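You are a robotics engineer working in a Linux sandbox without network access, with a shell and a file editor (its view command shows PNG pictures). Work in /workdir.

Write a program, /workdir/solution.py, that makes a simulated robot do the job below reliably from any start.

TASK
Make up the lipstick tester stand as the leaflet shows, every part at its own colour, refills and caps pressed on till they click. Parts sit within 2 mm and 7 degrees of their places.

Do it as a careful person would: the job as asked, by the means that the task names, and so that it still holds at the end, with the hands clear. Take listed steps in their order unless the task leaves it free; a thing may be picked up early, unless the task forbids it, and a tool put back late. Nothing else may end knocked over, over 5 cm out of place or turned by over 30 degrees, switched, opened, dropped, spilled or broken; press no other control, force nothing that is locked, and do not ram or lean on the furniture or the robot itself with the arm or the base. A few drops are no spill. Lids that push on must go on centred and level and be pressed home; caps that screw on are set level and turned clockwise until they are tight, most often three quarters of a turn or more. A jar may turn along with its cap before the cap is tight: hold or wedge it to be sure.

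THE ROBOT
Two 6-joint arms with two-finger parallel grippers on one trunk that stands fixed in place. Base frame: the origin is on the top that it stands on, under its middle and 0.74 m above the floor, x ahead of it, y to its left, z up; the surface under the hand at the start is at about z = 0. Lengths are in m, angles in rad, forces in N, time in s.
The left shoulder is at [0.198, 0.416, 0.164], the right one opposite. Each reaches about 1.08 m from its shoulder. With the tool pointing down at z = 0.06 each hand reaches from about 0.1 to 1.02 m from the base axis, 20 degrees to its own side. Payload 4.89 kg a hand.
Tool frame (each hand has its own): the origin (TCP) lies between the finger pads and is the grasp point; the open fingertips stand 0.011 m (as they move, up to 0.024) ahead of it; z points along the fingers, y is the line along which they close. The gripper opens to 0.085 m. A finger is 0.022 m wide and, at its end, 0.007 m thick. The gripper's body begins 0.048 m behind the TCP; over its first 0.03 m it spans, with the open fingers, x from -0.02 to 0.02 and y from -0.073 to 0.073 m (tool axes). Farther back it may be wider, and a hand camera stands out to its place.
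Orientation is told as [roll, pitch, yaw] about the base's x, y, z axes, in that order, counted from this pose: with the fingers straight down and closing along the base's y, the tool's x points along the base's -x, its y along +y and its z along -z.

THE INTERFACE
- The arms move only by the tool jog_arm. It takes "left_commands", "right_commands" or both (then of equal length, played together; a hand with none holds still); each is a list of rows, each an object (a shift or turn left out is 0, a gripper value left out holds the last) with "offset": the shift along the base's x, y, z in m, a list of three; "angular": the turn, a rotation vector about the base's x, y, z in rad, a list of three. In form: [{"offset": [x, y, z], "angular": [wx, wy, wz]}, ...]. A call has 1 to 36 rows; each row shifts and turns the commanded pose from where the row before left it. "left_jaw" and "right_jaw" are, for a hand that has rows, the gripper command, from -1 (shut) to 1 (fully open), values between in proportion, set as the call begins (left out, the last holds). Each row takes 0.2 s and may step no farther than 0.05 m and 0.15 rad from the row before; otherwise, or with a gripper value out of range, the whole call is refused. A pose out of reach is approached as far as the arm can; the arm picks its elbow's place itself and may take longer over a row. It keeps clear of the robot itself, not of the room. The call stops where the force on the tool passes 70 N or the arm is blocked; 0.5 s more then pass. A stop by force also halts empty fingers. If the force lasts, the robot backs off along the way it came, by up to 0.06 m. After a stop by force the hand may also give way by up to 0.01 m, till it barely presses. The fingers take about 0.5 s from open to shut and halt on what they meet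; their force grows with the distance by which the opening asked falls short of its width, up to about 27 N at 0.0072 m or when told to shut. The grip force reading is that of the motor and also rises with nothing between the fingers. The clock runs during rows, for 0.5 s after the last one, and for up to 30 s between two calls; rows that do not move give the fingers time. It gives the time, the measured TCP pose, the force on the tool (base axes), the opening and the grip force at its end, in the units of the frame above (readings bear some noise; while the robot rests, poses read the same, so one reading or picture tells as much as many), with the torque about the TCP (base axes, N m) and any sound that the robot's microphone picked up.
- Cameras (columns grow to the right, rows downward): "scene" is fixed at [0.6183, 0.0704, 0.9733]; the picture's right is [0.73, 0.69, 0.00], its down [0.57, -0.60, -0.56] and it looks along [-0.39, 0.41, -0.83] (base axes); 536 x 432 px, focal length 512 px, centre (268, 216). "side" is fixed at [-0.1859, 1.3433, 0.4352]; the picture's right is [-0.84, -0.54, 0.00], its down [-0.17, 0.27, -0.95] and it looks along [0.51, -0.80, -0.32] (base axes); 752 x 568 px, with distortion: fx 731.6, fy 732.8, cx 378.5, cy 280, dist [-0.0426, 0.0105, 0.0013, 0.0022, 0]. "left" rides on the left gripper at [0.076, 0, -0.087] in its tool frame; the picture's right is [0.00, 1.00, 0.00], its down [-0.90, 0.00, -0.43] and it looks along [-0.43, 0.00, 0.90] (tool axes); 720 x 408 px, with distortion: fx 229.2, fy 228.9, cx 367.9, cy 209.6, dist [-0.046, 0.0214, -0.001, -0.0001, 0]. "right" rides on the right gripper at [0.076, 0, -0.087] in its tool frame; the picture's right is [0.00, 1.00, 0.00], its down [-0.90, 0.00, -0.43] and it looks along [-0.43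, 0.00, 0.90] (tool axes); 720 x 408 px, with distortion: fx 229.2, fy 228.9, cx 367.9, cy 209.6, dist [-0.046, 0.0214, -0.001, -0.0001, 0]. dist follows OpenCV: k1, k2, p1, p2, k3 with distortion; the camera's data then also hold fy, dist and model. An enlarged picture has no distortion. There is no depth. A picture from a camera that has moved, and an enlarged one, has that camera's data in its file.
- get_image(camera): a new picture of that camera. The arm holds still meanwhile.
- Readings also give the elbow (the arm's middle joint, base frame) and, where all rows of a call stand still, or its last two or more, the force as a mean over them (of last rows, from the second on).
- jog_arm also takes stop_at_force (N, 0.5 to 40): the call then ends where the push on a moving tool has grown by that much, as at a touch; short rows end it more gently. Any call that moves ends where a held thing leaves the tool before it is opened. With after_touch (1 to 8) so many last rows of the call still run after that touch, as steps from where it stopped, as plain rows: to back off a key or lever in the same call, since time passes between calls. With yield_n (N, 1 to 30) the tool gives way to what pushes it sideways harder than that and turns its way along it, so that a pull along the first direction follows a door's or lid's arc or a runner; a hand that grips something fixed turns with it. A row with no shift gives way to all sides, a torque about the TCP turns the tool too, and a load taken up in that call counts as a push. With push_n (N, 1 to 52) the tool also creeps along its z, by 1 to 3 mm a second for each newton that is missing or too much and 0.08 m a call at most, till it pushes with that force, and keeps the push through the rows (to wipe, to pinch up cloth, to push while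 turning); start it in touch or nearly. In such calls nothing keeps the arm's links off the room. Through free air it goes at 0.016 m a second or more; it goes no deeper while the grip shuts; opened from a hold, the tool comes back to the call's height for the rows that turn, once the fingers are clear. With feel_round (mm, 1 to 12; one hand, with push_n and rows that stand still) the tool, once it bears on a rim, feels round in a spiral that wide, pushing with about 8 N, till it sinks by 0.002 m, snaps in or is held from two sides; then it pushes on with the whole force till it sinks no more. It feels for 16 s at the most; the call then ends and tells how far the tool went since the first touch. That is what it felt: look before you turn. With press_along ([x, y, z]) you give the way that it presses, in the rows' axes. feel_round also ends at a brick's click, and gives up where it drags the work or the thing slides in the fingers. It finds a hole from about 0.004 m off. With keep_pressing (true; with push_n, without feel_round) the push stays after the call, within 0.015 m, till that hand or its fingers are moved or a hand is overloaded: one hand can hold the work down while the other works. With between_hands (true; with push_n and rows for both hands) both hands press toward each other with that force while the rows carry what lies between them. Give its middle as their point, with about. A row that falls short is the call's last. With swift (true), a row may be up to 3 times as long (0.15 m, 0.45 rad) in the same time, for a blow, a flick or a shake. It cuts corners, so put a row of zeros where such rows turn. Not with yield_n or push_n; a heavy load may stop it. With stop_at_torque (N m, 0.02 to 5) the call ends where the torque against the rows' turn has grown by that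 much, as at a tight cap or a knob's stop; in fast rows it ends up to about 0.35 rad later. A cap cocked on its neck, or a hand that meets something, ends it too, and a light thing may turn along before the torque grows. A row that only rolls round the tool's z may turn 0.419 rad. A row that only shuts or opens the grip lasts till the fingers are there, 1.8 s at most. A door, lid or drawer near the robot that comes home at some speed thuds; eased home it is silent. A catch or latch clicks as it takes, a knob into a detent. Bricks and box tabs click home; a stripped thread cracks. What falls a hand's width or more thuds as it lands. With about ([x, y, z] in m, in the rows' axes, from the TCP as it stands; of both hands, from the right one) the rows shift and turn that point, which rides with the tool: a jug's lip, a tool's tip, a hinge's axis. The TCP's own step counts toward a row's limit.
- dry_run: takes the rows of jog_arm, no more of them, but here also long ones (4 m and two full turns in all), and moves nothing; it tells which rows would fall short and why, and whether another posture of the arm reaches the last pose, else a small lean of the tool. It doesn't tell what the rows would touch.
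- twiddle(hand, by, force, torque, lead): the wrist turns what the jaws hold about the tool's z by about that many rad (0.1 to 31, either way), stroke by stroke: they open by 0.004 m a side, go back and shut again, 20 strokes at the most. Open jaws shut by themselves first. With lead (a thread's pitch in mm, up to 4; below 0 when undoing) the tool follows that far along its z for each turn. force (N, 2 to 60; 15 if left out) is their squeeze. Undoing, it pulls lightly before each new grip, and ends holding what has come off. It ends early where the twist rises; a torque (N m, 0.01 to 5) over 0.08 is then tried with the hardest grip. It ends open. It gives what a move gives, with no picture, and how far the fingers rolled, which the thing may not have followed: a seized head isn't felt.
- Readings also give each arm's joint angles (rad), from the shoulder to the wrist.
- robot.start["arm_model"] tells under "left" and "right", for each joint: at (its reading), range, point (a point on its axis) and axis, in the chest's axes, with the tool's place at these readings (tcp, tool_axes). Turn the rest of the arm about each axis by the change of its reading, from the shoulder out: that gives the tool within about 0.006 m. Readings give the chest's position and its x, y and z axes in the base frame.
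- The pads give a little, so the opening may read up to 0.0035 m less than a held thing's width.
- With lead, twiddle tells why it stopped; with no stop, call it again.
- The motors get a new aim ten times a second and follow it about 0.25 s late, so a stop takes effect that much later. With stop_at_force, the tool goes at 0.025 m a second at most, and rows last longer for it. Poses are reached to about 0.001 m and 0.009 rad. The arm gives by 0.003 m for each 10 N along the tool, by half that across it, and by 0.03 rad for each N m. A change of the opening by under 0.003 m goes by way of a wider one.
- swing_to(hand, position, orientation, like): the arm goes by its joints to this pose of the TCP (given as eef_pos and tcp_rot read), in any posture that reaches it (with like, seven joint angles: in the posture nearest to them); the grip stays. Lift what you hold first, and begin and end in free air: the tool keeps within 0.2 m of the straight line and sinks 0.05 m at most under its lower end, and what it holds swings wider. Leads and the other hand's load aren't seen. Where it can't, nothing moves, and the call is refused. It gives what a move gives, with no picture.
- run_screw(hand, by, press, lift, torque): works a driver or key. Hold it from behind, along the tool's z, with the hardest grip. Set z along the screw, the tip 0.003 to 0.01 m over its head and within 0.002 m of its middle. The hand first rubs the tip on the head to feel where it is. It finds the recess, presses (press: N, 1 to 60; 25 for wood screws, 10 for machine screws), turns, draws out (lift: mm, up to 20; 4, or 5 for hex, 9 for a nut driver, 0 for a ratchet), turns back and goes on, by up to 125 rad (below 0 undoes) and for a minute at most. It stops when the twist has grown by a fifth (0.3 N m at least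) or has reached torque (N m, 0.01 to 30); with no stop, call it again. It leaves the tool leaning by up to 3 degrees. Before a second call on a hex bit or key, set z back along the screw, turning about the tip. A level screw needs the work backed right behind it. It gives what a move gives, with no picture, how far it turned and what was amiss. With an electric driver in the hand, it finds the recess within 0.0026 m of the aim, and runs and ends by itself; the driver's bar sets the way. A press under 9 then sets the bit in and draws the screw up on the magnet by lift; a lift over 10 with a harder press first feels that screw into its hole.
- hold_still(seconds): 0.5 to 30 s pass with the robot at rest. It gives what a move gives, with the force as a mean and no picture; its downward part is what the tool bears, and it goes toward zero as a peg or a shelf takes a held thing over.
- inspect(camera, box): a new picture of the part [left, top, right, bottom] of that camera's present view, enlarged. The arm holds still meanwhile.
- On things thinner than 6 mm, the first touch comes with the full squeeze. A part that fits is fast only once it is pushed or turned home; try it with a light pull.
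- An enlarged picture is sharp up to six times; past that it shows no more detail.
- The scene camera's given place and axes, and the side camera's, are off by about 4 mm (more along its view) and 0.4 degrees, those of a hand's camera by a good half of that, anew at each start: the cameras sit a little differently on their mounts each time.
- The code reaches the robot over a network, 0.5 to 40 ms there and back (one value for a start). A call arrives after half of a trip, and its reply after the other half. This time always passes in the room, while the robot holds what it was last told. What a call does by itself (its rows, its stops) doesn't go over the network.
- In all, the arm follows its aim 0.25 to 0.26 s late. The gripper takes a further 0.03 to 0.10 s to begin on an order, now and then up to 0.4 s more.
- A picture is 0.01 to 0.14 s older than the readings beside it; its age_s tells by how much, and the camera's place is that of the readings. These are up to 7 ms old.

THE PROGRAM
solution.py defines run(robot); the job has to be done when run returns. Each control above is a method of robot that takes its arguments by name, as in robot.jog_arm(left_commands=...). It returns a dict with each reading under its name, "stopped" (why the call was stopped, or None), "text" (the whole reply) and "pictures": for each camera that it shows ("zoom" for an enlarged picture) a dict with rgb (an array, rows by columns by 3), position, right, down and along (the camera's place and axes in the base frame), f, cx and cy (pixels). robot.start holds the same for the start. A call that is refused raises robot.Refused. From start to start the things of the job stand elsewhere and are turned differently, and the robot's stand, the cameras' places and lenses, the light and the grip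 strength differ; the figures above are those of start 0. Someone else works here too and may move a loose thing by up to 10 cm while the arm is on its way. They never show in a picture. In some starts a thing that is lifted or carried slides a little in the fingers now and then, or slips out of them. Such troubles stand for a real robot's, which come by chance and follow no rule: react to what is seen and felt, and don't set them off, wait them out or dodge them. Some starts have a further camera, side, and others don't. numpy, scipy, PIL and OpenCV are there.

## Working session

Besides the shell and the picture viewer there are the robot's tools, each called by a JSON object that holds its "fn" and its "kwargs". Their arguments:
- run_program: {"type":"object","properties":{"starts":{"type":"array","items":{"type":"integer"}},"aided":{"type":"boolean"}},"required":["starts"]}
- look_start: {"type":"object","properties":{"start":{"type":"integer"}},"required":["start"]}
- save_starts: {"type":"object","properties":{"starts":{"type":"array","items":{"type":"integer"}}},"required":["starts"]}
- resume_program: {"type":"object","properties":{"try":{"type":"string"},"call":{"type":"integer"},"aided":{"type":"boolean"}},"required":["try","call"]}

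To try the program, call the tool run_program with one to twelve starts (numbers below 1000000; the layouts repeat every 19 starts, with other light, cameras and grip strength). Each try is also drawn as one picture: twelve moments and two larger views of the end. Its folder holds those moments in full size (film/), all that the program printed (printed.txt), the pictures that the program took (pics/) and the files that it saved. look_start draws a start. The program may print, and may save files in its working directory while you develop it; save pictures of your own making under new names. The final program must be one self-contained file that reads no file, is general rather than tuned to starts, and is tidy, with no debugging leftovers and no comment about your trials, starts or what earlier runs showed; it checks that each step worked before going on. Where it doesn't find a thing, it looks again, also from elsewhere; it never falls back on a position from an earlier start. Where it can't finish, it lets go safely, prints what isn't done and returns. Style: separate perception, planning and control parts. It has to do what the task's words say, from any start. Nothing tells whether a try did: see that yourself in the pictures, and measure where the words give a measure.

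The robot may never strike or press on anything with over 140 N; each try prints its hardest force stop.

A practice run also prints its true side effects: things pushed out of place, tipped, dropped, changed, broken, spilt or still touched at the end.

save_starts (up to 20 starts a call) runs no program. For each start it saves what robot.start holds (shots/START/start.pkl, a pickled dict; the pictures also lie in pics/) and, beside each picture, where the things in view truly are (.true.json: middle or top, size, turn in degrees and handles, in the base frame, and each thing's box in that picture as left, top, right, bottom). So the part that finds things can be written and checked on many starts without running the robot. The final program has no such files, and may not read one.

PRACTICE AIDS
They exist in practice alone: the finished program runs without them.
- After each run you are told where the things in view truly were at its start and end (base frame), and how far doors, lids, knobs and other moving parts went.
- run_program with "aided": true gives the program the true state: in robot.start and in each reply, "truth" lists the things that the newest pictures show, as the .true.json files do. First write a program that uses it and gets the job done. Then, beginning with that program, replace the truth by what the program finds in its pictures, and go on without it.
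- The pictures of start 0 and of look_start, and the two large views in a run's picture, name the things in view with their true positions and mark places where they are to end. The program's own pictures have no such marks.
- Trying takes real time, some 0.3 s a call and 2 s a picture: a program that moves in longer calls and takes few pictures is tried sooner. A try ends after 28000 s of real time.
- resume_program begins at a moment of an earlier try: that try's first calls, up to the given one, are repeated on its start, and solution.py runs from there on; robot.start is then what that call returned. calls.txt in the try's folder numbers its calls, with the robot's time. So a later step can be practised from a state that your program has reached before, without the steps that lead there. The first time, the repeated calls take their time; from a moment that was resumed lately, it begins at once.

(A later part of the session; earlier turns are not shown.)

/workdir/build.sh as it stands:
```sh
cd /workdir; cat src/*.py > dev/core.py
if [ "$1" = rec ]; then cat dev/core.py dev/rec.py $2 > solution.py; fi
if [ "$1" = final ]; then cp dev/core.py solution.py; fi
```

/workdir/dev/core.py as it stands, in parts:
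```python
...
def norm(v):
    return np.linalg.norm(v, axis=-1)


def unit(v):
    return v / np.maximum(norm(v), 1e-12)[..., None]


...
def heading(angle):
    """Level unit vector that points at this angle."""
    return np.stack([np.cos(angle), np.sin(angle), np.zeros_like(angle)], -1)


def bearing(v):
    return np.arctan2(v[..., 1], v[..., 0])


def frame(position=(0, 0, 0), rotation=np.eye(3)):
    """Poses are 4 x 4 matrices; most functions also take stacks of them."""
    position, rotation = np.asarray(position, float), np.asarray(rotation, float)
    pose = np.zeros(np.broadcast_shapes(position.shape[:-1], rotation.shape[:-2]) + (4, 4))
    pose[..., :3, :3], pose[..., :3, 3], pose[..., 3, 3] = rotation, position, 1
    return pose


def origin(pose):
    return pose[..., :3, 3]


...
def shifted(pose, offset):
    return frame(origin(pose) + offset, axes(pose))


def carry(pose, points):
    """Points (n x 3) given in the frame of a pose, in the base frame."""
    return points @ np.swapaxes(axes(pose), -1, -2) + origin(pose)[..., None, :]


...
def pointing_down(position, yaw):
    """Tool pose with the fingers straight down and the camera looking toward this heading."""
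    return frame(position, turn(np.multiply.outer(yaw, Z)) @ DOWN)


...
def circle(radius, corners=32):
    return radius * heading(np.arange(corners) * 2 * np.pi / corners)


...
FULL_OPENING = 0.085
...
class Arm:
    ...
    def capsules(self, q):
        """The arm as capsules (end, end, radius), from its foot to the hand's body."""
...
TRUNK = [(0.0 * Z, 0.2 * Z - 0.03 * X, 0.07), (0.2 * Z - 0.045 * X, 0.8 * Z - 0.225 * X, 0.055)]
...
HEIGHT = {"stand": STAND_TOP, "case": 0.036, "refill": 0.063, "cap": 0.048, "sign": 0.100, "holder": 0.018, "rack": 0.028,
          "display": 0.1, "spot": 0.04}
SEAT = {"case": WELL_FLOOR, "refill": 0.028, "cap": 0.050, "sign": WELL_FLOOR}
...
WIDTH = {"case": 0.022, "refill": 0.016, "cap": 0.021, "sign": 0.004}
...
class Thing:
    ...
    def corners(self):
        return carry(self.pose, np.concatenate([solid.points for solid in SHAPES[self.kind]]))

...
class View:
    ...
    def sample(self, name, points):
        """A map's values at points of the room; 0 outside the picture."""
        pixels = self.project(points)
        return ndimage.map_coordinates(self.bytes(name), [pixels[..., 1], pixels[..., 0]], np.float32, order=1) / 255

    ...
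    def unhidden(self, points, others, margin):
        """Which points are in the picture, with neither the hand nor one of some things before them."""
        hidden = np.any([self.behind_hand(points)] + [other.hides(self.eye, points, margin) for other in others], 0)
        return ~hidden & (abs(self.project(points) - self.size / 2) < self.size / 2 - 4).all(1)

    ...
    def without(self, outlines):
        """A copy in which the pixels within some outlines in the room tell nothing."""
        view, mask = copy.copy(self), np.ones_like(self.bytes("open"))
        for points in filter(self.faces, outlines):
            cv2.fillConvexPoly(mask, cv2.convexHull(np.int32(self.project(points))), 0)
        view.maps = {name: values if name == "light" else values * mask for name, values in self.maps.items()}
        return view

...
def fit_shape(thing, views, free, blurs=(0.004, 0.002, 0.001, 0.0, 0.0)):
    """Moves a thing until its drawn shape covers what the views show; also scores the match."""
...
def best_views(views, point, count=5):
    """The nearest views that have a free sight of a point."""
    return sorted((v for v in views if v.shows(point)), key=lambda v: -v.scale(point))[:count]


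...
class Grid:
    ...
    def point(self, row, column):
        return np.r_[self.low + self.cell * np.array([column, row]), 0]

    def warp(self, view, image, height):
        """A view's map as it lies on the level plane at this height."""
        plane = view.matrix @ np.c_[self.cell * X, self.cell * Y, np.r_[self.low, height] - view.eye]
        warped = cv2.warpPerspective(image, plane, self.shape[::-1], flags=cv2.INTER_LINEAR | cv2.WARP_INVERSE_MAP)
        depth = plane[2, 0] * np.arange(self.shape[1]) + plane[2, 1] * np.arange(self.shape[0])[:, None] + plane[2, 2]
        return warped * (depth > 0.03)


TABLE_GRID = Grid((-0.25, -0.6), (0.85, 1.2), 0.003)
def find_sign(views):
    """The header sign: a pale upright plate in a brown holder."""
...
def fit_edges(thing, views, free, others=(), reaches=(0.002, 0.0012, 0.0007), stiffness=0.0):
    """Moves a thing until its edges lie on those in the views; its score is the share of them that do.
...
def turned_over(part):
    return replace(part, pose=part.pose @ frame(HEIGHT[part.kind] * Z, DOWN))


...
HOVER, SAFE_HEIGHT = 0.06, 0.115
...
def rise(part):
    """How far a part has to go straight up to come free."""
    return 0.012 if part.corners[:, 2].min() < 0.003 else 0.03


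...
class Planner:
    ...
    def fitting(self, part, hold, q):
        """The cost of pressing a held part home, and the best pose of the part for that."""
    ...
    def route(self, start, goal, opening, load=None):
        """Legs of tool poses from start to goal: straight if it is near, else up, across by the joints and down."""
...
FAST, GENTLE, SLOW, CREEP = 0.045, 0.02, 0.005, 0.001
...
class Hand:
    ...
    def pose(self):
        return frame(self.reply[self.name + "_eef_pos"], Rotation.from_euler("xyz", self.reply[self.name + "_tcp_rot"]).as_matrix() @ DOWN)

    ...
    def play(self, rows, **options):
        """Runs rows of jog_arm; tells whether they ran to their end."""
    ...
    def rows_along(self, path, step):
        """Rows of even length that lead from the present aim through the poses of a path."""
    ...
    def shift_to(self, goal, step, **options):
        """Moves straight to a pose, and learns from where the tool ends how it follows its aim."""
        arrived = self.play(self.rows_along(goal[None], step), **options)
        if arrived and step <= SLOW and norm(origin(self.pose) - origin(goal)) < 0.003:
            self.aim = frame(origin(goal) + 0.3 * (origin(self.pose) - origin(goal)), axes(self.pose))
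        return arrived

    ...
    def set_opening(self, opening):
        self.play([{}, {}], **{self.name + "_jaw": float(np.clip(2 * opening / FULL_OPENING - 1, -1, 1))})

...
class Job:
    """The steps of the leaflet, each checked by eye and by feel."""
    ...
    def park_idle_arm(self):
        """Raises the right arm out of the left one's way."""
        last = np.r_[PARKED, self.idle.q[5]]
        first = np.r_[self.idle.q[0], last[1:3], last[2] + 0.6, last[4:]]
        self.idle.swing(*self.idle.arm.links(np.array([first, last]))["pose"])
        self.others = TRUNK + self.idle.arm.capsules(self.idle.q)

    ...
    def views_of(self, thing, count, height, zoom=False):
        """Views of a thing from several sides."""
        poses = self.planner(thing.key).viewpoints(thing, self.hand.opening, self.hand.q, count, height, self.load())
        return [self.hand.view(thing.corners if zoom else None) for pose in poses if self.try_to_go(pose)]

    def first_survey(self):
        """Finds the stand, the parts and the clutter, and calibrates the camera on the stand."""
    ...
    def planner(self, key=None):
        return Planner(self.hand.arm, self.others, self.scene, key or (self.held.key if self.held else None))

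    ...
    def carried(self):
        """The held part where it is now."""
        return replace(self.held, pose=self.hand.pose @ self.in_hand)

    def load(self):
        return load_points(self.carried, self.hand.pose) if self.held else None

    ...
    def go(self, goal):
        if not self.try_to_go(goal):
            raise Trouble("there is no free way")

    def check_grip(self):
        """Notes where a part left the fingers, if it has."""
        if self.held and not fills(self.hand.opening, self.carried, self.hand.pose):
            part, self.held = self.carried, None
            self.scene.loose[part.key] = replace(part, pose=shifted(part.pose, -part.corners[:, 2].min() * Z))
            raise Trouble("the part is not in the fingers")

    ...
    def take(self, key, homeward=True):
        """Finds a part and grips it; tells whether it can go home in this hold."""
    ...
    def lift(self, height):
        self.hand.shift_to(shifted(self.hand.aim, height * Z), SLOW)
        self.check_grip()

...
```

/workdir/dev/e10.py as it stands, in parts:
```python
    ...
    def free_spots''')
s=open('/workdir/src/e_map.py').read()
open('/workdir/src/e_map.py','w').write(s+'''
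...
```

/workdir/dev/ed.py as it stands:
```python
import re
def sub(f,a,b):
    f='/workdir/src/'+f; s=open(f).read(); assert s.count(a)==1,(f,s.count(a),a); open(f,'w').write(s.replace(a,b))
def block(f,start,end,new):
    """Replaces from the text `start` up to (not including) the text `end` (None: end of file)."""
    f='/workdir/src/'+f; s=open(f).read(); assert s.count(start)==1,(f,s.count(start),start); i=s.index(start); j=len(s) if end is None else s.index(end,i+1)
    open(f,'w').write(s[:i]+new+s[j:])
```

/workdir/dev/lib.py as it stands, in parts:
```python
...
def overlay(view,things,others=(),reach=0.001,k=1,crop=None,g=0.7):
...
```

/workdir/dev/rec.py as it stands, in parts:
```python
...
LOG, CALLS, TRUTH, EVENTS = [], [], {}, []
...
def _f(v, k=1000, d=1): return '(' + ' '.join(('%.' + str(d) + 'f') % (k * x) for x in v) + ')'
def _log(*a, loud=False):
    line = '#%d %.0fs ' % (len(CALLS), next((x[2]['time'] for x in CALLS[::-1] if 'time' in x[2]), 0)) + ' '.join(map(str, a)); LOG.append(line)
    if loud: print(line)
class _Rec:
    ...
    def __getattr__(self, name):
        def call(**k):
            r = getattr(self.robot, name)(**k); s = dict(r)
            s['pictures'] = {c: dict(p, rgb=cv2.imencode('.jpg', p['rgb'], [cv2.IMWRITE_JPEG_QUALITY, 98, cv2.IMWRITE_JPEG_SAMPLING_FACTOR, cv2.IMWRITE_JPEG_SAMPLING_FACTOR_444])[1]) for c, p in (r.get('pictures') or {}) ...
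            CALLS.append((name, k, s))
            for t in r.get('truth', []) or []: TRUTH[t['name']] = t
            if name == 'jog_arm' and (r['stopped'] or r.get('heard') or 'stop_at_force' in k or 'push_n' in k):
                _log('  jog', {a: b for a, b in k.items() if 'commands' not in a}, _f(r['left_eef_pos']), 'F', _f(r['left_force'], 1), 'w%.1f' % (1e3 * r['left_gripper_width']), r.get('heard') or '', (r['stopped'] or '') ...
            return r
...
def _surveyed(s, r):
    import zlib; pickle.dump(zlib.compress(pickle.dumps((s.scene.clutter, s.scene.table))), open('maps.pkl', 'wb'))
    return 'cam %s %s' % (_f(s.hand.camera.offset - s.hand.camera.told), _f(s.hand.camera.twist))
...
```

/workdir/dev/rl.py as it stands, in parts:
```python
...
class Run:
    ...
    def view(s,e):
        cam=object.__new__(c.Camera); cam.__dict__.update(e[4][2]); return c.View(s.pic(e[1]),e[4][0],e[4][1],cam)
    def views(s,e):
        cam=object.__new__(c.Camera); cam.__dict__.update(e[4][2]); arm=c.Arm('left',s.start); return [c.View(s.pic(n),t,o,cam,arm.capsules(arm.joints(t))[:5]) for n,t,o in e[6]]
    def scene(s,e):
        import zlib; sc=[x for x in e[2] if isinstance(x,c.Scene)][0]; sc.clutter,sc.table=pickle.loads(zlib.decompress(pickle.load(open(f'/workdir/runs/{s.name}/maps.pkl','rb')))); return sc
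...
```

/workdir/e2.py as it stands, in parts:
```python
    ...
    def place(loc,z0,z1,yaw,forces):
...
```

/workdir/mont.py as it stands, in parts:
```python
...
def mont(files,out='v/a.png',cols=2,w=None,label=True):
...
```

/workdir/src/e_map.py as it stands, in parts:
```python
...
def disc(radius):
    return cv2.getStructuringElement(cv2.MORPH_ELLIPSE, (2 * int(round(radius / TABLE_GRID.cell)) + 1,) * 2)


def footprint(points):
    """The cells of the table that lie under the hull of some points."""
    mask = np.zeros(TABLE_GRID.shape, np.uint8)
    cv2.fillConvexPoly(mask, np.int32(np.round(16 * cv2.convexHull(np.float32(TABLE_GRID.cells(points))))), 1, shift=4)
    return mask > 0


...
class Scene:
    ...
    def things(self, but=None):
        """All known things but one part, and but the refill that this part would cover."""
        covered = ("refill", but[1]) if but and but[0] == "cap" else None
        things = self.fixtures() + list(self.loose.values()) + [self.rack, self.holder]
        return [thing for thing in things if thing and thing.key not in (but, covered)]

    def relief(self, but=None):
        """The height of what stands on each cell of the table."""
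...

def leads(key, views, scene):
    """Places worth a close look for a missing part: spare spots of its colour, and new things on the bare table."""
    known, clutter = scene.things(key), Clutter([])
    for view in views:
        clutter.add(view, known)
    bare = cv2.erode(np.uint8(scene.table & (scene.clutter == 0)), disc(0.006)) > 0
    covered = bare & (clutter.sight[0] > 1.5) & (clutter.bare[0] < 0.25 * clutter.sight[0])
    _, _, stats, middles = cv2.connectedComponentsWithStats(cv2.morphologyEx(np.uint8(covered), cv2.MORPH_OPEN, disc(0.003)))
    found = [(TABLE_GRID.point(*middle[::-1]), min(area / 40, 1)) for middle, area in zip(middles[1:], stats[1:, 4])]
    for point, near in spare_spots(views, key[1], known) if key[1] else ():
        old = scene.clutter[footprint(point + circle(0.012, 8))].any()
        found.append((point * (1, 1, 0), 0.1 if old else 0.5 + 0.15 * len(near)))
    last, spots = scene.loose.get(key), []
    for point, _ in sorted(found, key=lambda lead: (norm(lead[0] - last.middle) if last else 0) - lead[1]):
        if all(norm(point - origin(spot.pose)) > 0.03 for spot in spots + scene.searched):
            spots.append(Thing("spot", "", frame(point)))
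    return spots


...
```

```bash
cd /workdir/dev; cat > mkstate.py <<'EOF'
from rl import *
# mkstate.py RUN CALL : the job's state for resume_program, from the first event with a scene after that call
R=Run(sys.argv[1]); n=int(sys.argv[2]); e=[e for e in R.events if e[1]>n and any(isinstance(x,c.Scene) for x in e[2])][0]; sc=R.scene(e)
def plain(x):
    if isinstance(x,(c.Thing,c.Scene)): return (type(x).__name__,{k:plain(v) for k,v in vars(x).items()})
    if isinstance(x,dict): return {k:plain(v) for k,v in x.items()}
    return type(x)(plain(v) for v in x) if isinstance(x,(list,tuple)) else x
pickle.dump((plain(sc),e[4][2],R.start),open('/workdir/dev/state.pkl','wb')); print(e[0],e[1],len(sc.seated),list(sc.loose))
EOF
cat > resume.py <<'EOF'

# ---- practice only: go on from a saved state
def _unplain(x):
    if isinstance(x, tuple) and len(x) == 2 and x[0] in ('Thing', 'Scene') and isinstance(x[1], dict):
        return globals()[x[0]](**{k: _unplain(v) for k, v in x[1].items()})
    if isinstance(x, dict): return {k: _unplain(v) for k, v in x.items()}
    return type(x)(_unplain(v) for v in x) if isinstance(x, (list, tuple)) else x
_S = pickle.load(open('/workdir/dev/state.pkl', 'rb'))
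_rinit = _Rec.__init__
def _ri(self, robot):
    _rinit(self, robot); self.start = dict(robot.start, arm_model=_S[2]['arm_model'], pictures=_S[2]['pictures']); self.start['chest position'] = _S[2]['chest position']
_Rec.__init__ = _ri
def _park(self): self.others = TRUNK + self.idle.arm.capsules(self.idle.q)
def _survey(self):
    self.scene = _unplain(_S[0]); self.hand.camera.__dict__.update(_S[1]); _surveyed(self, None)
Job.park_idle_arm, Job.first_survey = _park, _survey
EOF
cat > x1.py <<'EOF'

_rng = np.random.default_rng()
def _truth(self):
    self.hand.view(); T = TRUTH['cream header sign']; print({k: v for k, v in T.items() if k != 'name'}); return T
def _drop(self):
    self.take(('sign', '')); self.lift(rise(self.held)); hold = np.linalg.inv(self.in_hand)
    goal = shifted(self.planner().fitting(self.held, hold, self.hand.q)[1], (SAFE_HEIGHT - SEAT['sign']) * Z) @ hold
    legs = self.planner().route(self.hand.aim, goal, self.hand.opening, self.load()); rows = []
    for k, leg in enumerate(legs): rows += self.hand.rows_along(leg, FAST if k == 1 else GENTLE) + [{}]
    n = int(_rng.integers(9, len(rows) - 6)); self.hand.play(rows[:n])
    self.hand.play((rows[n:] + [{}, {}])[:2], left_jaw=float(2 * (self.hand.opening + 0.012) / FULL_OPENING - 1)); self.hand.set_opening(0); self.hand.aim = self.hand.pose
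    _log('DROP', n, len(rows), _f(self.carried.middle, 1, 3), loud=True)
    with contextlib.suppress(Trouble): self.check_grip()
def _work(self):
    self.park_idle_arm(); self.first_survey(); _drop(self); h = self.hand
    find_sign(self.views_of(self.scene.loose['sign', ''], 4, 0.2)); T = _truth(self); del self.scene.loose['sign', '']
    c = np.array(T['centre']); h.set_opening(0.06)
    self.go(pointing_down(c + 0.06 * Z, bearing(c - h.arm.base) - np.pi / 2))
    h.shift_to(shifted(h.aim, -0.06 * Z), SLOW, stop_at_force=3); _truth(self)
    for push, rows in ((4, [{'offset': [0, 0.01, 0]}] * 3), (4, [{'angular': [0, 0, 0.1]}] * 4), (8, [{'offset': [0, -0.01, 0]}] * 3)):
        h.play([{}] + rows, push_n=push); print(_f(origin(h.pose)), _f(h.force, 1), h.reply['time'], h.reply['stopped']); _truth(self)
    h.aim = h.pose; h.shift_to(shifted(h.aim, 0.1 * Z), GENTLE); _truth(self)
Job.work = _work
EOF
python mkstate.py 016_start7 606; cd ..; sh build.sh rec "dev/resume.py dev/x1.py"
```

```text
see_loose 609 12 [('sign', '')]
```

{"fn": "resume_program", "kwargs": {"try": "016_start7", "call": 606, "aided": true}}

```text
start 7: the simulator could not run this start; take another
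```

```bash
cd /workdir/dev; ls ../runs | tail -3; ls ../runs/017* 2>/dev/null; cat ../runs/017*/printed.txt 2>/dev/null | tail; python mkstate.py 013_start6 309
```

```text
016_start28
016_start7
017_start7
printed.txt
solution.py
see_loose 312 12 [('sign', '')]
```

{"fn": "resume_program", "kwargs": {"try": "013_start6", "call": 309, "aided": true}}

```text
start 6: the program ran to its end; ended at 553 s after 33 calls; force stops 0; side effects: none; picture: runs/018_start6/film.png
truly, at the start (base frame, m): black tester stand middle [0.217, 0.594, 0.013], turned -94.0 degrees; red lipstick case middle [0.388, 0.581, 0.018], turned 91.0 degrees; orange lipstick case middle [0.349, 0.692, 0.018], turned -62.0 degrees; pink lipstick case middle [0.225, 0.817, 0.018], turned -70.0 degrees; purple lipstick case middle [0.242, 0.926, 0.018], turned -109.0 degrees; cream header sign middle [0.378, 0.282, 0.055], turned -85.0 degrees; red lipstick refill middle [0.129, 0.208, 0.031], turned -122.0 degrees; red-topped cap middle [0.361, 0.932, 0.024], turned 88.0 degrees; orange lipstick refill middle [0.192, 0.346, 0.01], turned -163.0 degrees; orange-topped cap middle [0.401, 0.835, 0.024], turned 89.0 degrees; pink lipstick refill middle [0.32, 0.263, 0.031], turned -3.0 degrees; pink-topped cap middle [0.293, 0.752, 0.024], turned 88.0 degrees; purple lipstick refill middle [0.295, 0.379, 0.039], turned -87.0 degrees; purple-topped cap middle [0.444, 0.665, 0.024], turned 49.0 degrees; spray pump middle [0.355, 0.13, 0.057], turned -90.0 degrees; leaflet middle [0.639, 0.025, 0.133], turned -90.0 degrees
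truly, at the end (base frame, m): black tester stand middle [0.218, 0.595, 0.013], turned -95.0 degrees; red lipstick case middle [0.212, 0.665, 0.03], turned 86.0 degrees; orange lipstick case middle [0.349, 0.692, 0.018], turned -62.0 degrees; pink lipstick case middle [0.204, 0.573, 0.03], turned -5.0 degrees; purple lipstick case middle [0.2, 0.527, 0.03], turned -95.0 degrees; cream header sign middle [0.418, 0.454, 0.002], turned -86.0 degrees; red-topped cap middle [0.211, 0.665, 0.075], turned 172.0 degrees; orange lipstick refill middle [0.207, 0.619, 0.043], turned -54.0 degrees; orange-topped cap middle [0.207, 0.619, 0.059], turned 144.0 degrees; pink lipstick refill middle [0.204, 0.573, 0.059], turned -143.0 degrees; pink-topped cap middle [0.204, 0.573, 0.074], turned 145.0 degrees; purple lipstick refill middle [0.2, 0.527, 0.059], turned -77.0 degrees; purple-topped cap middle [0.2, 0.527, 0.074], turned -76.0 degrees; leaflet middle [0.604, 0.504, 0.133], turned -89.0 degrees; refill holder middle [0.272, 0.354, 0.014], turned -87.0 degrees; slotted sign holder middle [0.378, 0.272, 0.009], turned -84.0 degrees
#12 525s DROP 9 17 (0.340 0.492 0.187)
#12 525s TROUBLE the part is not in the fingers
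{'centre': [0.418, 0.447, 0.002], 'size': [0.14, 0.004, 0.1], 'yaw': -87.0, 'tilt': 90, 'foot_top_z': [0.0, 0.004]}
{'centre': [0.418, 0.447, 0.002], 'size': [0.14, 0.004, 0.1], 'yaw': -87.0, 'tilt': 90, 'foot_top_z': [0.0, 0.004]}
(418.1 478.3 22.4) (0.6 -0.9 3.4) 547.9 None
{'centre': [0.417, 0.476, 0.002], 'size': [0.14, 0.004, 0.1], 'yaw': -87.0, 'tilt': 90, 'foot_top_z': [0.0, 0.004]}
(418.9 478.4 22.6) (-0.1 0.3 2.7) 549.4 None
{'centre': [0.417, 0.476, 0.002], 'size': [0.14, 0.004, 0.1], 'yaw': -86.0, 'tilt': 90, 'foot_top_z': [0.0, 0.004]}
(419.0 448.5 22.6) (-1.3 0.9 9.5) 551.3 None
{'centre': [0.418, 0.454, 0.002], 'size': [0.14, 0.004, 0.1], 'yaw': -86.0, 'tilt': 90, 'foot_top_z': [0.0, 0.004]}
{'centre': [0.418, 0.454, 0.002], 'size': [0.14, 0.004, 0.1], 'yaw': -86.0, 'tilt': 90, 'foot_top_z': [0.0, 0.004]}
Not done: sign
#33 553s end cpu 1 rss 149
```

```bash
cd /workdir/dev; python - <<'EOF'
s=open('x1.py').read(); i=s.index('def _work')
open('x0.py','w').write(s[:i])
open('x1.py','w').write('''
def _work(self):
    self.park_idle_arm(); self.first_survey(); _drop(self); h = self.hand
    find_sign(self.views_of(self.scene.loose['sign', ''], 4, 0.2)); T = _truth(self); del self.scene.loose['sign', '']
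    def press(p, yaw, w):
        h.aim = h.pose; h.shift_to(shifted(h.aim, 0.03 * Z), GENTLE); h.set_opening(w); self.go(pointing_down(p + 0.06 * Z, yaw)); h.shift_to(shifted(h.aim, -0.07 * Z), SLOW, stop_at_force=3)
    def do(push, rows):
        h.play([{}] * 3 + rows, push_n=push); print(push, _f(origin(h.pose)), _f(h.force, 1), _f(h.reply['left_torque'], 1, 2), h.reply['stopped']); _truth(self)
    press(np.array([0.15, 0.85, 0]), 0.0, 0.03); do(20, [{'offset': [0.004, 0, 0]}] * 8)
    c, yaw = np.array(T['centre']), np.radians(T['yaw']); press(c, yaw + np.pi, 0.06); do(20, [{'offset': [0, 0.004, 0]}] * 8)
    T = _truth(self); c, yaw = np.array(T['centre']), np.radians(T['yaw'])
    press(c - 0.06 * heading(yaw), yaw + np.pi, 0.083); do(12, [{'angular': [0, 0, 0.05]}] * 6); do(25, [{'angular': [0, 0, -0.05]}] * 6)
    h.aim = h.pose; h.shift_to(shifted(h.aim, 0.1 * Z), GENTLE)
Job.work = _work
''')
EOF
cd ..; sh build.sh rec "dev/resume.py dev/x0.py dev/x1.py"
```

```text
(no output)
```

{"fn": "resume_program", "kwargs": {"try": "013_start6", "call": 309, "aided": true}}

```text
start 6: the program ran to its end; ended at 585 s after 43 calls; force stops 0; side effects: none; picture: runs/019_start6/film.png
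truly, at the start (base frame, m): black tester stand middle [0.217, 0.594, 0.013], turned -94.0 degrees; red lipstick case middle [0.388, 0.581, 0.018], turned 91.0 degrees; orange lipstick case middle [0.349, 0.692, 0.018], turned -62.0 degrees; pink lipstick case middle [0.225, 0.817, 0.018], turned -70.0 degrees; purple lipstick case middle [0.242, 0.926, 0.018], turned -109.0 degrees; cream header sign middle [0.378, 0.282, 0.055], turned -85.0 degrees; red lipstick refill middle [0.129, 0.208, 0.031], turned -122.0 degrees; red-topped cap middle [0.361, 0.932, 0.024], turned 88.0 degrees; orange lipstick refill middle [0.192, 0.346, 0.01], turned -163.0 degrees; orange-topped cap middle [0.401, 0.835, 0.024], turned 89.0 degrees; pink lipstick refill middle [0.32, 0.263, 0.031], turned -3.0 degrees; pink-topped cap middle [0.293, 0.752, 0.024], turned 88.0 degrees; purple lipstick refill middle [0.295, 0.379, 0.039], turned -87.0 degrees; purple-topped cap middle [0.444, 0.665, 0.024], turned 49.0 degrees; spray pump middle [0.355, 0.13, 0.057], turned -90.0 degrees; leaflet middle [0.639, 0.025, 0.133], turned -90.0 degrees
truly, at the end (base frame, m): black tester stand middle [0.218, 0.595, 0.013], turned -95.0 degrees; red lipstick case middle [0.212, 0.665, 0.03], turned 86.0 degrees; orange lipstick case middle [0.349, 0.692, 0.018], turned -62.0 degrees; pink lipstick case middle [0.204, 0.573, 0.03], turned -5.0 degrees; purple lipstick case middle [0.2, 0.527, 0.03], turned -95.0 degrees; cream header sign middle [0.411, 0.48, 0.002], turned -90.0 degrees; red lipstick refill middle [0.212, 0.665, 0.059], turned -3.0 degrees; red-topped cap middle [0.211, 0.665, 0.075], turned 172.0 degrees; orange lipstick refill middle [0.207, 0.619, 0.043], turned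 -54.0 degrees; orange-topped cap middle [0.207, 0.619, 0.059], turned 144.0 degrees; pink lipstick refill middle [0.204, 0.573, 0.059], turned -143.0 degrees; pink-topped cap middle [0.204, 0.573, 0.074], turned 145.0 degrees; purple lipstick refill middle [0.2, 0.527, 0.059], turned -77.0 degrees; purple-topped cap middle [0.2, 0.527, 0.074], turned -76.0 degrees; leaflet middle [0.604, 0.504, 0.133], turned -89.0 degrees; refill holder middle [0.272, 0.354, 0.014], turned -87.0 degrees
#12 526s DROP 10 17 (0.316 0.530 0.186)
#12 526s TROUBLE the part is not in the fingers
{'centre': [0.407, 0.449, 0.002], 'size': [0.14, 0.004, 0.1], 'yaw': -91.0, 'tilt': 90, 'foot_top_z': [0.0, 0.004]}
20 (177.5 850.8 23.2) (-13.5 -0.9 19.4) (-0.09 0.08 -0.03) None
{'centre': [0.407, 0.449, 0.002], 'size': [0.14, 0.004, 0.1], 'yaw': -91.0, 'tilt': 90, 'foot_top_z': [0.0, 0.004]}
20 (413.3 478.1 22.3) (1.0 -5.8 20.1) (-0.19 0.12 0.06) None
{'centre': [0.41, 0.48, 0.002], 'size': [0.14, 0.004, 0.1], 'yaw': -91.0, 'tilt': 90, 'foot_top_z': [0.0, 0.004]}
{'centre': [0.41, 0.48, 0.002], 'size': [0.14, 0.004, 0.1], 'yaw': -91.0, 'tilt': 90, 'foot_top_z': [0.0, 0.004]}
12 (411.9 540.8 14.9) (0.2 0.2 14.3) (-0.07 0.02 -0.17) None
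{'centre': [0.428, 0.482, 0.002], 'size': [0.14, 0.004, 0.1], 'yaw': -74.0, 'tilt': 90, 'foot_top_z': [0.0, 0.004]}
25 (412.5 541.7 14.4) (0.3 0.2 24.7) (-0.03 -0.04 0.34) None
{'centre': [0.411, 0.481, 0.002], 'size': [0.14, 0.004, 0.1], 'yaw': -90.0, 'tilt': 90, 'foot_top_z': [0.0, 0.004]}
Not done: sign
#43 585s end cpu 2 rss 150
```

```bash
cd /workdir/dev; python - <<'EOF'
from rl import *
import os
for d in sorted(glob.glob('/workdir/runs/01[1-6]*/rec.pkl')):
    n=d.split('/')[-2]; C=pickle.load(open(d,'rb'))['calls']; L=open(d.replace('rec.pkl','log.txt')).read().split('\n'); drops=[int(l.split()[0][1:]) for l in L if ' DROP ' in l]
    g=None; carries=0; o=[]
    for i,(k,a,r) in enumerate(C,1):
        if a.get('left_jaw')==-1 and r['left_gripper_width']>0.002: g=(np.array(r['left_eef_pos']),r['time'],r['left_gripper_width']); carries+=1
        if 'left the tool' in str(r.get('stopped')) and not any(0<=x-i<=2 for x in drops):
            p=np.array(r['left_eef_pos']); o.append('w%.0f xy%.2f dz%.2f t%.0f'%(1e3*g[2],np.linalg.norm((p-g[0])[:2]),p[2]-g[0][2],r['time']-g[1]))
    if o: print(n,carries,o)
EOF
```

```text
012_start3 15 ['w4 xy0.46 dz0.13 t8']
013_start1 16 ['w21 xy0.00 dz0.13 t4']
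013_start7 19 ['w22 xy0.30 dz0.13 t6', 'w22 xy0.19 dz0.03 t13', 'w16 xy0.15 dz0.13 t5', 'w21 xy0.00 dz0.13 t3', 'w20 xy0.20 dz0.13 t5']
015_start21 19 ['w22 xy0.04 dz0.11 t8', 'w21 xy0.14 dz0.13 t5']
016_start21 30 ['w20 xy0.13 dz0.05 t8', 'w16 xy0.12 dz0.12 t6']
016_start28 27 ['w4 xy0.02 dz0.12 t5']
016_start7 26 ['w22 xy0.23 dz0.13 t7']
```

```bash
cd /workdir/dev; cat > /tmp/e.py <<'EOF'
import sys; sys.path.insert(0,'/workdir/dev')
from ed import *
sub('e_map.py','def leads(','''def pale_places(views, scene):
    """Points in the room that are pale from all sides and belong to nothing known, the palest first."""
    heights = cv2.dilate(scene.relief(("sign", "")), disc(0.003))
    near_table, found = cv2.dilate(np.uint8(scene.table), disc(0.03)) > 0, []
    for level in (0.003, 0.018, 0.033, 0.048, 0.063, 0.1):
        sight = sum(TABLE_GRID.warp(v, v["open"], level) for v in views)
        share = cv2.blur(np.float32(sum(TABLE_GRID.warp(v, v["pale"] * v["open"], level) for v in views) / np.maximum(sight, 2)), (5, 5))
        share = (share * near_table * (heights < level + 0.008))[::4, ::4]
        found += [(share[tuple(cell)], TABLE_GRID.point(*4 * cell) + level * Z) for cell in np.argwhere(share > 0.55)]
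    return np.reshape([point for _, point in sorted(found, key=lambda place: -place[0])[:400]], (-1, 3))


def sign_guesses(views, scene):
    """Poses of the sign, in any attitude, in which it would cover pale pixels and have none round it; the best first."""
    yaw, tilt, roll = (a.ravel() for a in np.meshgrid(*(np.radians(a) for a in (range(0, 360, 12), range(0, 91, 10), (0, 12, -12, 90)))))
    attitudes = Rotation.from_euler("ZXY", np.c_[yaw, tilt, roll][(tilt < 1.5) | (roll == 0)]).as_matrix()
    face = np.array([(x, 0, z) for x in (-0.06, -0.03, 0.03, 0.06) for z in (-0.04, 0, 0.04)])
    rim = np.array([(x, 0, z) for x in (-0.082, -0.05, 0.05, 0.082) for z in (-0.062, -0.03, 0.03, 0.062) if (abs(x) > 0.07) != (abs(z) > 0.05)])
    places = pale_places(views, scene)
    lowest = places[:, 2:] - 0.07 * abs(attitudes[:, 2, 0]) - 0.05 * abs(attitudes[:, 2, 2])
    rows, columns = np.nonzero((lowest > -0.008) & ((lowest < 0.034) | (places[:, 2:] > 0.09)))
    poses, merits = frame(places[rows], attitudes[columns]), np.zeros(len(rows))
    for first in range(0, len(poses), 20000):
        some = slice(first, first + 20000)
        inner, outer = carry(poses[some], face), carry(poses[some], rim)
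        for view in best_views(views, places[rows[some]].mean(0), 6):
            merits[some] += (view.sample("pale", inner) - view.sample("table", inner)).mean(1) - 0.7 * view.sample("pale", outer).mean(1)
    return poses[np.argsort(-merits)[:300]] @ frame(-HEIGHT["sign"] / 2 * Z)


def upright_or_flat(sign, views, others):
    """The sign with its round corners at the end where the views show them, and flat on the table if it is nearly so."""
    def square_foot(way):
        tips = carry(way.pose, np.array([(x, 0, 0.0015) for x in (-0.0685, 0.0685)]))
        return np.mean(np.concatenate([v.sample("pale", tips)[v.unhidden(tips, others, 0.001)] for v in views] + [[0.5]]))
    if abs(sign.pose[2, 2]) > 0.5:
        return max(sign, turned_over(sign), key=lambda way: way.pose[2, 2])
    sign = max(sign, turned_over(sign), key=square_foot)
    if abs(sign.corners[:, 2]).max() < 0.011:
        up = unit(sign.pose[:3, 2] * (1, 1, 0))
        flat = frame(sign.middle * (1, 1, 0) + WIDTH["sign"] / 2 * Z - HEIGHT["sign"] / 2 * up, np.array([np.cross(Z, up), Z, up]).T)
        return fit_edges(replace(sign, pose=flat), views, "xyw", others)
    return sign


def find_fallen_sign(views, scene):
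    """The header sign, however it stands, leans or lies."""
    others, starts, fits = scene.things(("sign", "")), [], []
    for sign in (Thing("sign", "", pose) for pose in sign_guesses(views, scene)):
        if len(starts) < 8 and all(norm(sign.corners[:, None] - other.corners).min(0).max() > 0.025 for other in starts):
            starts.append(sign)
    plain = {view: view.without([scene.rack.corners] if scene.rack else []) for view in views}
    for start in starts:
        near = best_views(views, start.middle)
        if len(near) > 1:
            rough = fit_shape(start, [plain[view] for view in near], "xyzts", (0.008, 0.008, 0.005, 0.004, 0.003, 0.002, 0.001))
            sign = upright_or_flat(fit_edges(rough, near, "xyzts", others, (0.006, 0.004, 0.002, 0.0015)), near, others)
            if sign.corners[:, 2].min() > -0.004:
                fits.append(replace(sign, score=(sign.score + rough.score) / 2))
    return max(fits, key=lambda sign: sign.score, default=None)


def leads(''')
EOF
python /tmp/e.py; sh ../build.sh; cat > g1.py <<'EOF'
from rl import *
import time
ims=[]
for a in sys.argv[1:]:
    n,_,ks=a.partition(':'); R=Run(n); E=[e for e in R.events if e[0] in('find_sign','find_fallen_sign') and e[1]>10 and (not ks or e[1] in eval(ks+','))]
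    for e in E:
        se=min([x for x in R.events if any(isinstance(y,c.Scene) for y in x[2])],key=lambda x:abs(x[1]-e[1])); sc=R.scene(se); V=R.views(e); T=e[5].get('cream header sign')
        if n[:3] in('018','019'): T=dict(centre=[.418,.447,.002] if n[:3]=='018' else [.407,.449,.002],tilt=90,yaw=-87)
        t=time.time(); P=c.pale_places(V,sc); s=c.find_fallen_sign(V,sc)
        print(n,e[1],len(V),len(P),'%.1fs'%(time.time()-t),s and ('%.2f'%s.score,np.round(1e3*(s.middle-T['centre']),1),'t%.0f/%d'%(np.degrees(s.tilt),T['tilt']),'yaw %.0f/%.0f up %.0f'%(np.degrees(c.bearing(s.pose[:3,0])),T['yaw'],np.degrees(c.bearing(s.pose[:3,2])))))
        if s and ks: ims+=[overlay(v,[s]) for v in c.best_views(V,s.middle,3)]
if ims: mont(ims,'/workdir/v/a.png',3,w=430)
EOF
OMP_NUM_THREADS=1 python g1.py 018_start6 019_start6 016_start28:657,663,707,730,770,776,789,796
```

```text
018_start6 20 4 400 3.7s ('0.95', array([-0.2, -0.3,  0. ]), 't90/90', 'yaw 93/-87 up 3')
019_start6 20 4 400 3.3s ('0.91', array([ 0.5, -0.3,  0. ]), 't90/90', 'yaw 89/-87 up -1')
016_start28 657 4 400 4.0s ('0.86', array([-0.4, -0.3, -0.5]), 't8/9', 'yaw 89/-91 up -137')
016_start28 663 3 5 1.0s None
016_start28 707 16 400 4.8s ('0.20', array([345.8, 524.3,  47. ]), 't22/9', 'yaw -90/-91 up 13')
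016_start28 730 4 400 3.7s ('0.84', array([-0.2, -0.4, -0.3]), 't8/9', 'yaw -91/-91 up -137')
016_start28 770 4 400 3.1s ('0.34', array([231.4,  82.6,  48.7]), 't20/6', 'yaw -78/1 up -90')
016_start28 789 3 0 0.2s None
016_start28 796 3 2 0.4s ('0.70', array([-351.2, -223.9,  -21.2]), 't10/7', 'yaw 90/0 up 178')
```

```bash
cd /workdir/dev; cat > /tmp/e.py <<'EOF'
import sys; sys.path.insert(0,'/workdir/dev')
from ed import *
block('e_map.py','def pale_places','def upright_or_flat','''def pale_places(views, scene):
    """Groups of points in the room that are pale from all sides and belong to nothing known, the largest group first."""
    levels, heights, shares = np.array([0.003, 0.018, 0.033, 0.048, 0.063, 0.1]), scene.relief(("sign", "")), []
    searched = (cv2.dilate(np.uint8(scene.table), disc(0.03)) > 0) & (cv2.dilate(scene.clutter, disc(0.015)) < 0.03)
    for level in levels:
        sight = sum(TABLE_GRID.warp(v, v["open"], level) for v in views)
        share = cv2.blur(np.float32(sum(TABLE_GRID.warp(v, v["pale"] * v["open"], level) for v in views) / np.maximum(sight, 2)), (3, 3))
        shares.append((share * searched * (heights < level + 0.008))[::4, ::4])
    shares = np.array(shares)
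    labels, count = ndimage.label(shares > 0.45, np.ones((3, 3, 3)))
    groups = [np.argwhere(labels == k + 1) for k in range(count)]
    for cells in sorted(groups, key=len, reverse=True)[:4]:
        cells = cells[np.argsort(-ndimage.uniform_filter(shares, (1, 3, 3))[tuple(cells.T)])[:250]]
        yield np.array([TABLE_GRID.point(4 * row, 4 * column) + levels[k] * Z for k, row, column in cells])


def sign_guesses(places, views, count=4):
    """Unlike poses of the sign with its middle at one of some places, in which it covers pale pixels and has none round it."""
    yaw, tilt, roll = (a.ravel() for a in np.meshgrid(*map(np.radians, (range(0, 360, 12), range(0, 91, 10), (0, 12, -12, 90)))))
    attitudes = Rotation.from_euler("ZXY", np.c_[yaw, tilt, roll][(tilt < 1.5) | (roll == 0)]).as_matrix()
    face = np.array([(x, 0, z) for x in (-0.06, -0.03, 0.03, 0.06) for z in (-0.04, 0, 0.04)])
    rim = np.array([(x, 0, z) for x in (-0.082, -0.05, 0.05, 0.082) for z in (-0.062, -0.03, 0.03, 0.062) if (abs(x) > 0.07) != (abs(z) > 0.05)])
    lowest = places[:, 2:] - 0.07 * abs(attitudes[:, 2, 0]) - 0.05 * abs(attitudes[:, 2, 2])
    rows, columns = np.nonzero((lowest > -0.008) & ((lowest < 0.034) | (places[:, 2:] > 0.09)))
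    poses, merits, found = frame(places[rows], attitudes[columns]), [], []
    for some in np.array_split(poses, len(poses) // 20000 + 1):
        inner, outer = carry(some, face), carry(some, rim)
        merits.append(sum((v.sample("pale", inner) - v.sample("table", inner)).mean(1) - 0.7 * v.sample("pale", outer).mean(1) for v in views))
    for pose in poses[np.argsort(-np.concatenate(merits))[:300]] @ frame(-HEIGHT["sign"] / 2 * Z):
        sign = Thing("sign", "", pose)
        if len(found) < count and all(norm(sign.corners[:, None] - other.corners).min(0).max() > 0.025 for other in found):
            found.append(sign)
    return found


''')
block('e_map.py','def find_fallen_sign','def leads(','''def find_fallen_sign(views, scene):
    """The header sign, however it stands, leans or lies."""
    others, fits = scene.things(("sign", "")), []
    plain = [view.without([scene.rack.corners] if scene.rack else []) for view in views]
    for places in pale_places(plain, scene):
        near, near_plain = (best_views(some, places.mean(0)) for some in (views, plain))
        for guess in sign_guesses(places, near_plain) if len(near_plain) > 1 else ():
            rough = fit_shape(guess, near_plain, "xyzts", (0.008, 0.008, 0.005, 0.004, 0.003, 0.002, 0.001))
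            sign = upright_or_flat(fit_edges(rough, near, "xyzts", others, (0.006, 0.004, 0.002, 0.0015)), near, others)
            if sign.corners[:, 2].min() > -0.004 and all(norm((sign.middle - base)[:2]) > 0.11 for base in scene.bases):
                fits.append(replace(sign, score=(sign.score + rough.score) / 2))
    return max(fits, key=lambda sign: sign.score, default=None)


'''.replace(' and all(norm((sign.middle - base)[:2]) > 0.11 for base in scene.bases)',''))
EOF
python /tmp/e.py; sh ../build.sh; OMP_NUM_THREADS=1 python g1.py 018_start6 019_start6 016_start28:657,707,770,796;  OMP_NUM_THREADS=1 python g1.py 016_start28 | awk '$1{print}' | cut -c12-90 | tail -n +9 | head -40
```

```text
Traceback (most recent call last):
  File "/workdir/dev/g1.py", line 10, in <module>
    print(n,e[1],len(V),len(P),'%.1fs'%(time.time()-t),s and ('%.2f'%s.score,np.round(1e3*(s.middle-T['centre']),1),'t%.0f/%d'%(np.degrees(s.tilt),T['tilt']),'yaw %.0f/%.0f up %.0f'%(np.degrees(c.bearing(s.pose[:3,0])),T['yaw'],np.degrees(c.bearing(s.pose[:3,2])))))
                        ~~~^^^
TypeError: object of type 'generator' has no len()
Traceback (most recent call last):
  File "/workdir/dev/g1.py", line 10, in <module>
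    print(n,e[1],len(V),len(P),'%.1fs'%(time.time()-t),s and ('%.2f'%s.score,np.round(1e3*(s.middle-T['centre']),1),'t%.0f/%d'%(np.degrees(s.tilt),T['tilt']),'yaw %.0f/%.0f up %.0f'%(np.degrees(c.bearing(s.pose[:3,0])),T['yaw'],np.degrees(c.bearing(s.pose[:3,2])))))
                        ~~~^^^
TypeError: object of type 'generator' has no len()
```

View /workdir/v/a.png

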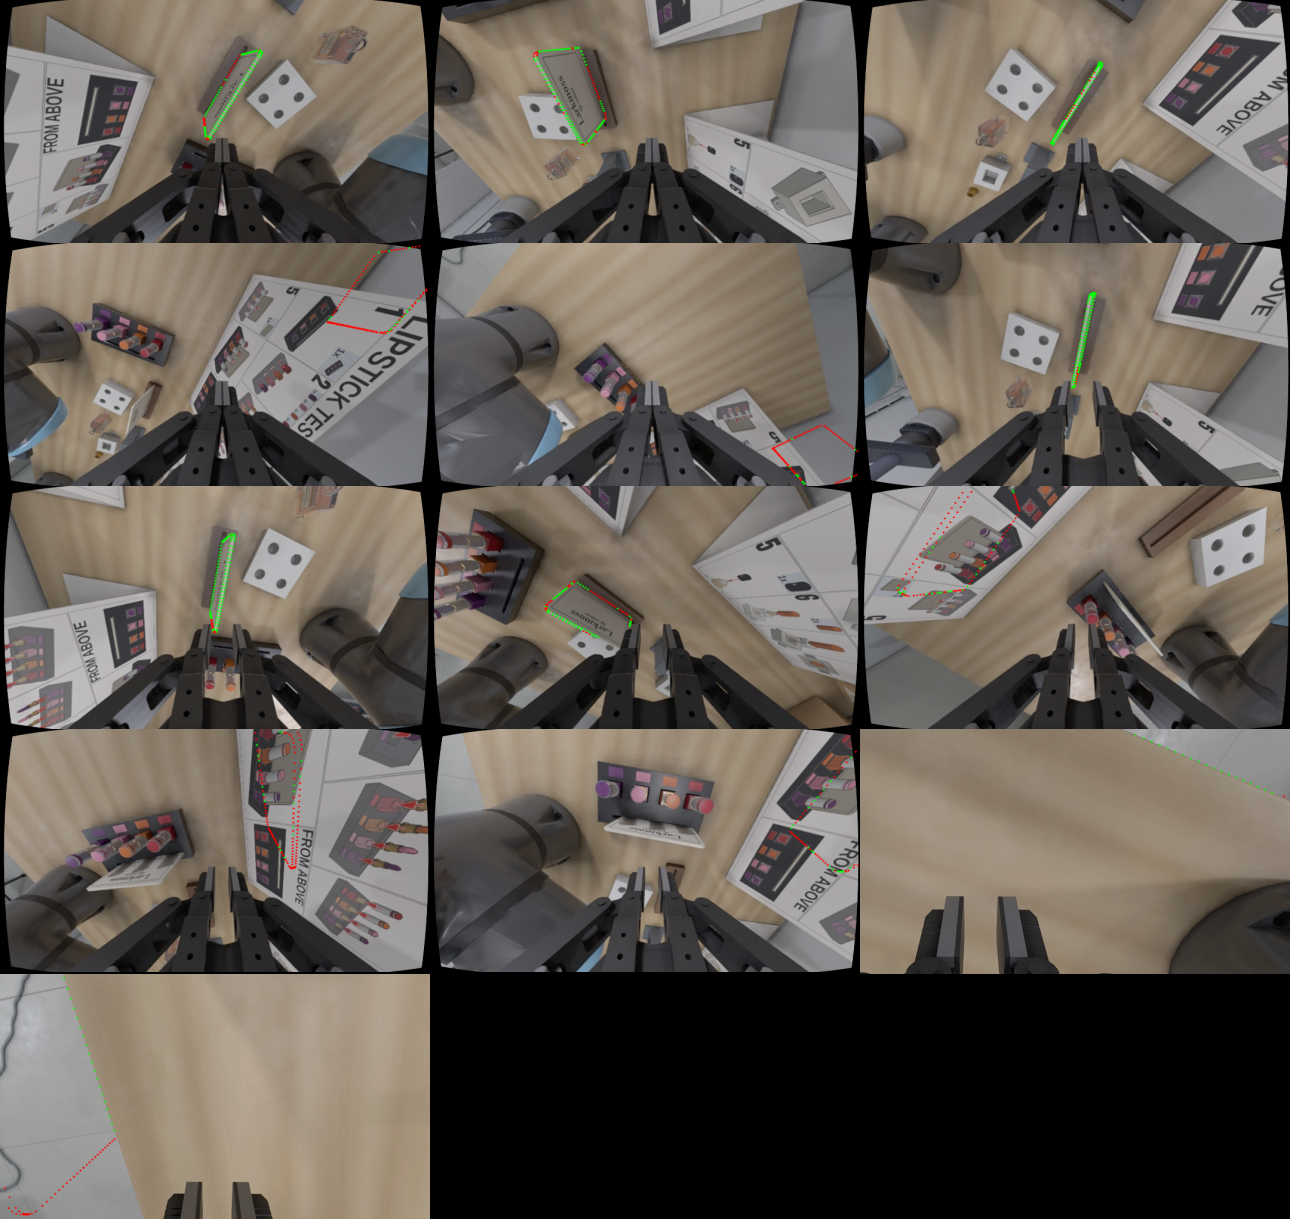

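```bash
cd /workdir/dev; cat > /tmp/e.py <<'EOF'
import sys; sys.path.insert(0,'/workdir/dev')
from ed import *
sub('e_map.py','''            if sign.corners[:, 2].min() > -0.004:
''','''            shown = sum(view.unhidden(sign.corners, (), 0).mean() > 0.7 for view in near)
            if shown > 1 and sign.corners[:, 2].min() > -0.004 and scene.table[footprint(sign.middle + circle(0.04, 8))].any():
''')
sub('e_map.py','''    searched = (cv2.dilate(np.uint8(scene.table), disc(0.03)) > 0) & (cv2.dilate(scene.clutter, disc(0.015)) < 0.03)
''','''    searched = (cv2.dilate(np.uint8(scene.table), disc(0.015)) > 0) & (cv2.dilate(scene.clutter, disc(0.015)) < 0.03)
''')
EOF
python /tmp/e.py; sh ../build.sh; sed -i 's/P=c.pale_places(V,sc);/P=[len(x) for x in c.pale_places(V,sc)];/; s/len(V),len(P)/len(V),P/' g1.py;  OMP_NUM_THREADS=1 python g1.py 018_start6 019_start6 016_start28 | grep -v None | cut -c5-130 | head -30
```

```text
start6 20 4 [250, 250, 250, 250] 4.0s ('0.95', array([-0.2, -0.3,  0. ]), 't90/90', 'yaw 93/-87 up 3')
start6 20 4 [250, 250, 250, 165] 6.0s ('0.91', array([ 0.5, -0.3,  0. ]), 't90/90', 'yaw 89/-87 up -1')
start28 31 15 [250, 240, 234, 181] 8.1s ('0.31', array([-393.2, -478.9,   60.1]), 't92/0', 'yaw -104/-90 up -77')
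start28 657 4 [250, 250, 250, 167] 2.3s ('0.86', array([-0.4, -0.3, -0.5]), 't8/9', 'yaw 89/-91 up -137')
start28 707 16 [250, 250, 226, 201] 7.8s ('0.42', array([-374.2, -217. ,   49.9]), 't24/9', 'yaw 82/-91 up -132')
start28 719 16 [250, 250, 226, 201] 7.6s ('0.42', array([-374.2, -217. ,   49.9]), 't24/9', 'yaw 82/-91 up -132')
start28 730 4 [250, 144, 142, 41] 3.2s ('0.57', array([-4.9,  1.9,  3.4]), 't5/9', 'yaw 98/-91 up 56')
start28 770 4 [250, 250, 207, 123] 3.3s ('0.17', array([324.5, 347.4, -13.6]), 't103/6', 'yaw 89/1 up 2')
start28 827 15 [250, 250, 207, 142] 7.2s ('0.39', array([-309.9, -402.4,   34.6]), 't100/7', 'yaw -131/0 up -85')
start28 833 15 [250, 250, 207, 142] 6.7s ('0.39', array([-309.9, -402.4,   34.6]), 't100/7', 'yaw -131/0 up -85')
start28 841 4 [250, 250, 250, 250] 3.9s ('0.35', array([-271.5,   49.6,    4.9]), 't35/7', 'yaw 99/0 up 13')
start28 892 15 [250, 250, 199, 140] 8.1s ('0.78', array([-0.8,  0.3,  0.9]), 't7/7', 'yaw 0/0 up 146')
start28 898 15 [250, 250, 199, 140] 7.4s ('0.78', array([-0.8,  0.3,  0.9]), 't7/7', 'yaw 0/0 up 146')
start28 906 4 [250, 250, 250, 250] 3.0s ('0.27', array([374. , 329.6,  -2.6]), 't90/7', 'yaw 178/0 up 89')
start28 958 15 [250, 250, 205, 129] 7.5s ('0.79', array([-1.2,  0.3,  0.4]), 't7/7', 'yaw 180/0 up 146')
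start28 970 15 [250, 250, 205, 129] 8.8s ('0.79', array([-1.2,  0.3,  0.4]), 't7/7', 'yaw 180/0 up 146')
start28 978 4 [250, 250, 250, 99] 3.2s ('0.83', array([-0.2,  0.3, -0.3]), 't8/7', 'yaw 0/0 up 150')
start28 1034 15 [250, 250, 204, 133] 7.6s ('0.81', array([-0.9,  0.2,  0.9]), 't7/7', 'yaw -180/0 up 145')
start28 1040 15 [250, 250, 204, 133] 7.2s ('0.81', array([-0.9,  0.2,  0.9]), 't7/7', 'yaw -180/0 up 145')
start28 1048 4 [250, 250, 250, 250] 2.9s ('0.28', array([-266.4,   35. ,   13.1]), 't90/7', 'yaw 1/0 up -89')
start28 1100 15 [250, 250, 207, 142] 6.3s ('0.37', array([-314.4, -405.7,   41.3]), 't99/7', 'yaw 29/0 up -84')
start28 1106 15 [250, 250, 207, 142] 6.3s ('0.37', array([-314.4, -405.7,   41.3]), 't99/7', 'yaw 29/0 up -84')
start28 1114 4 [250, 250, 250, 245] 2.9s ('0.23', array([391. , 355.6, -26.8]), 't99/7', 'yaw -148/0 up 117')
start28 1157 15 [250, 250, 209, 139] 7.3s ('0.81', array([-0.8,  0.5,  0.9]), 't7/7', 'yaw -0/0 up 145')
start28 1169 15 [250, 250, 209, 139] 7.3s ('0.81', array([-0.8,  0.5,  0.9]), 't7/7', 'yaw -0/0 up 145')
```

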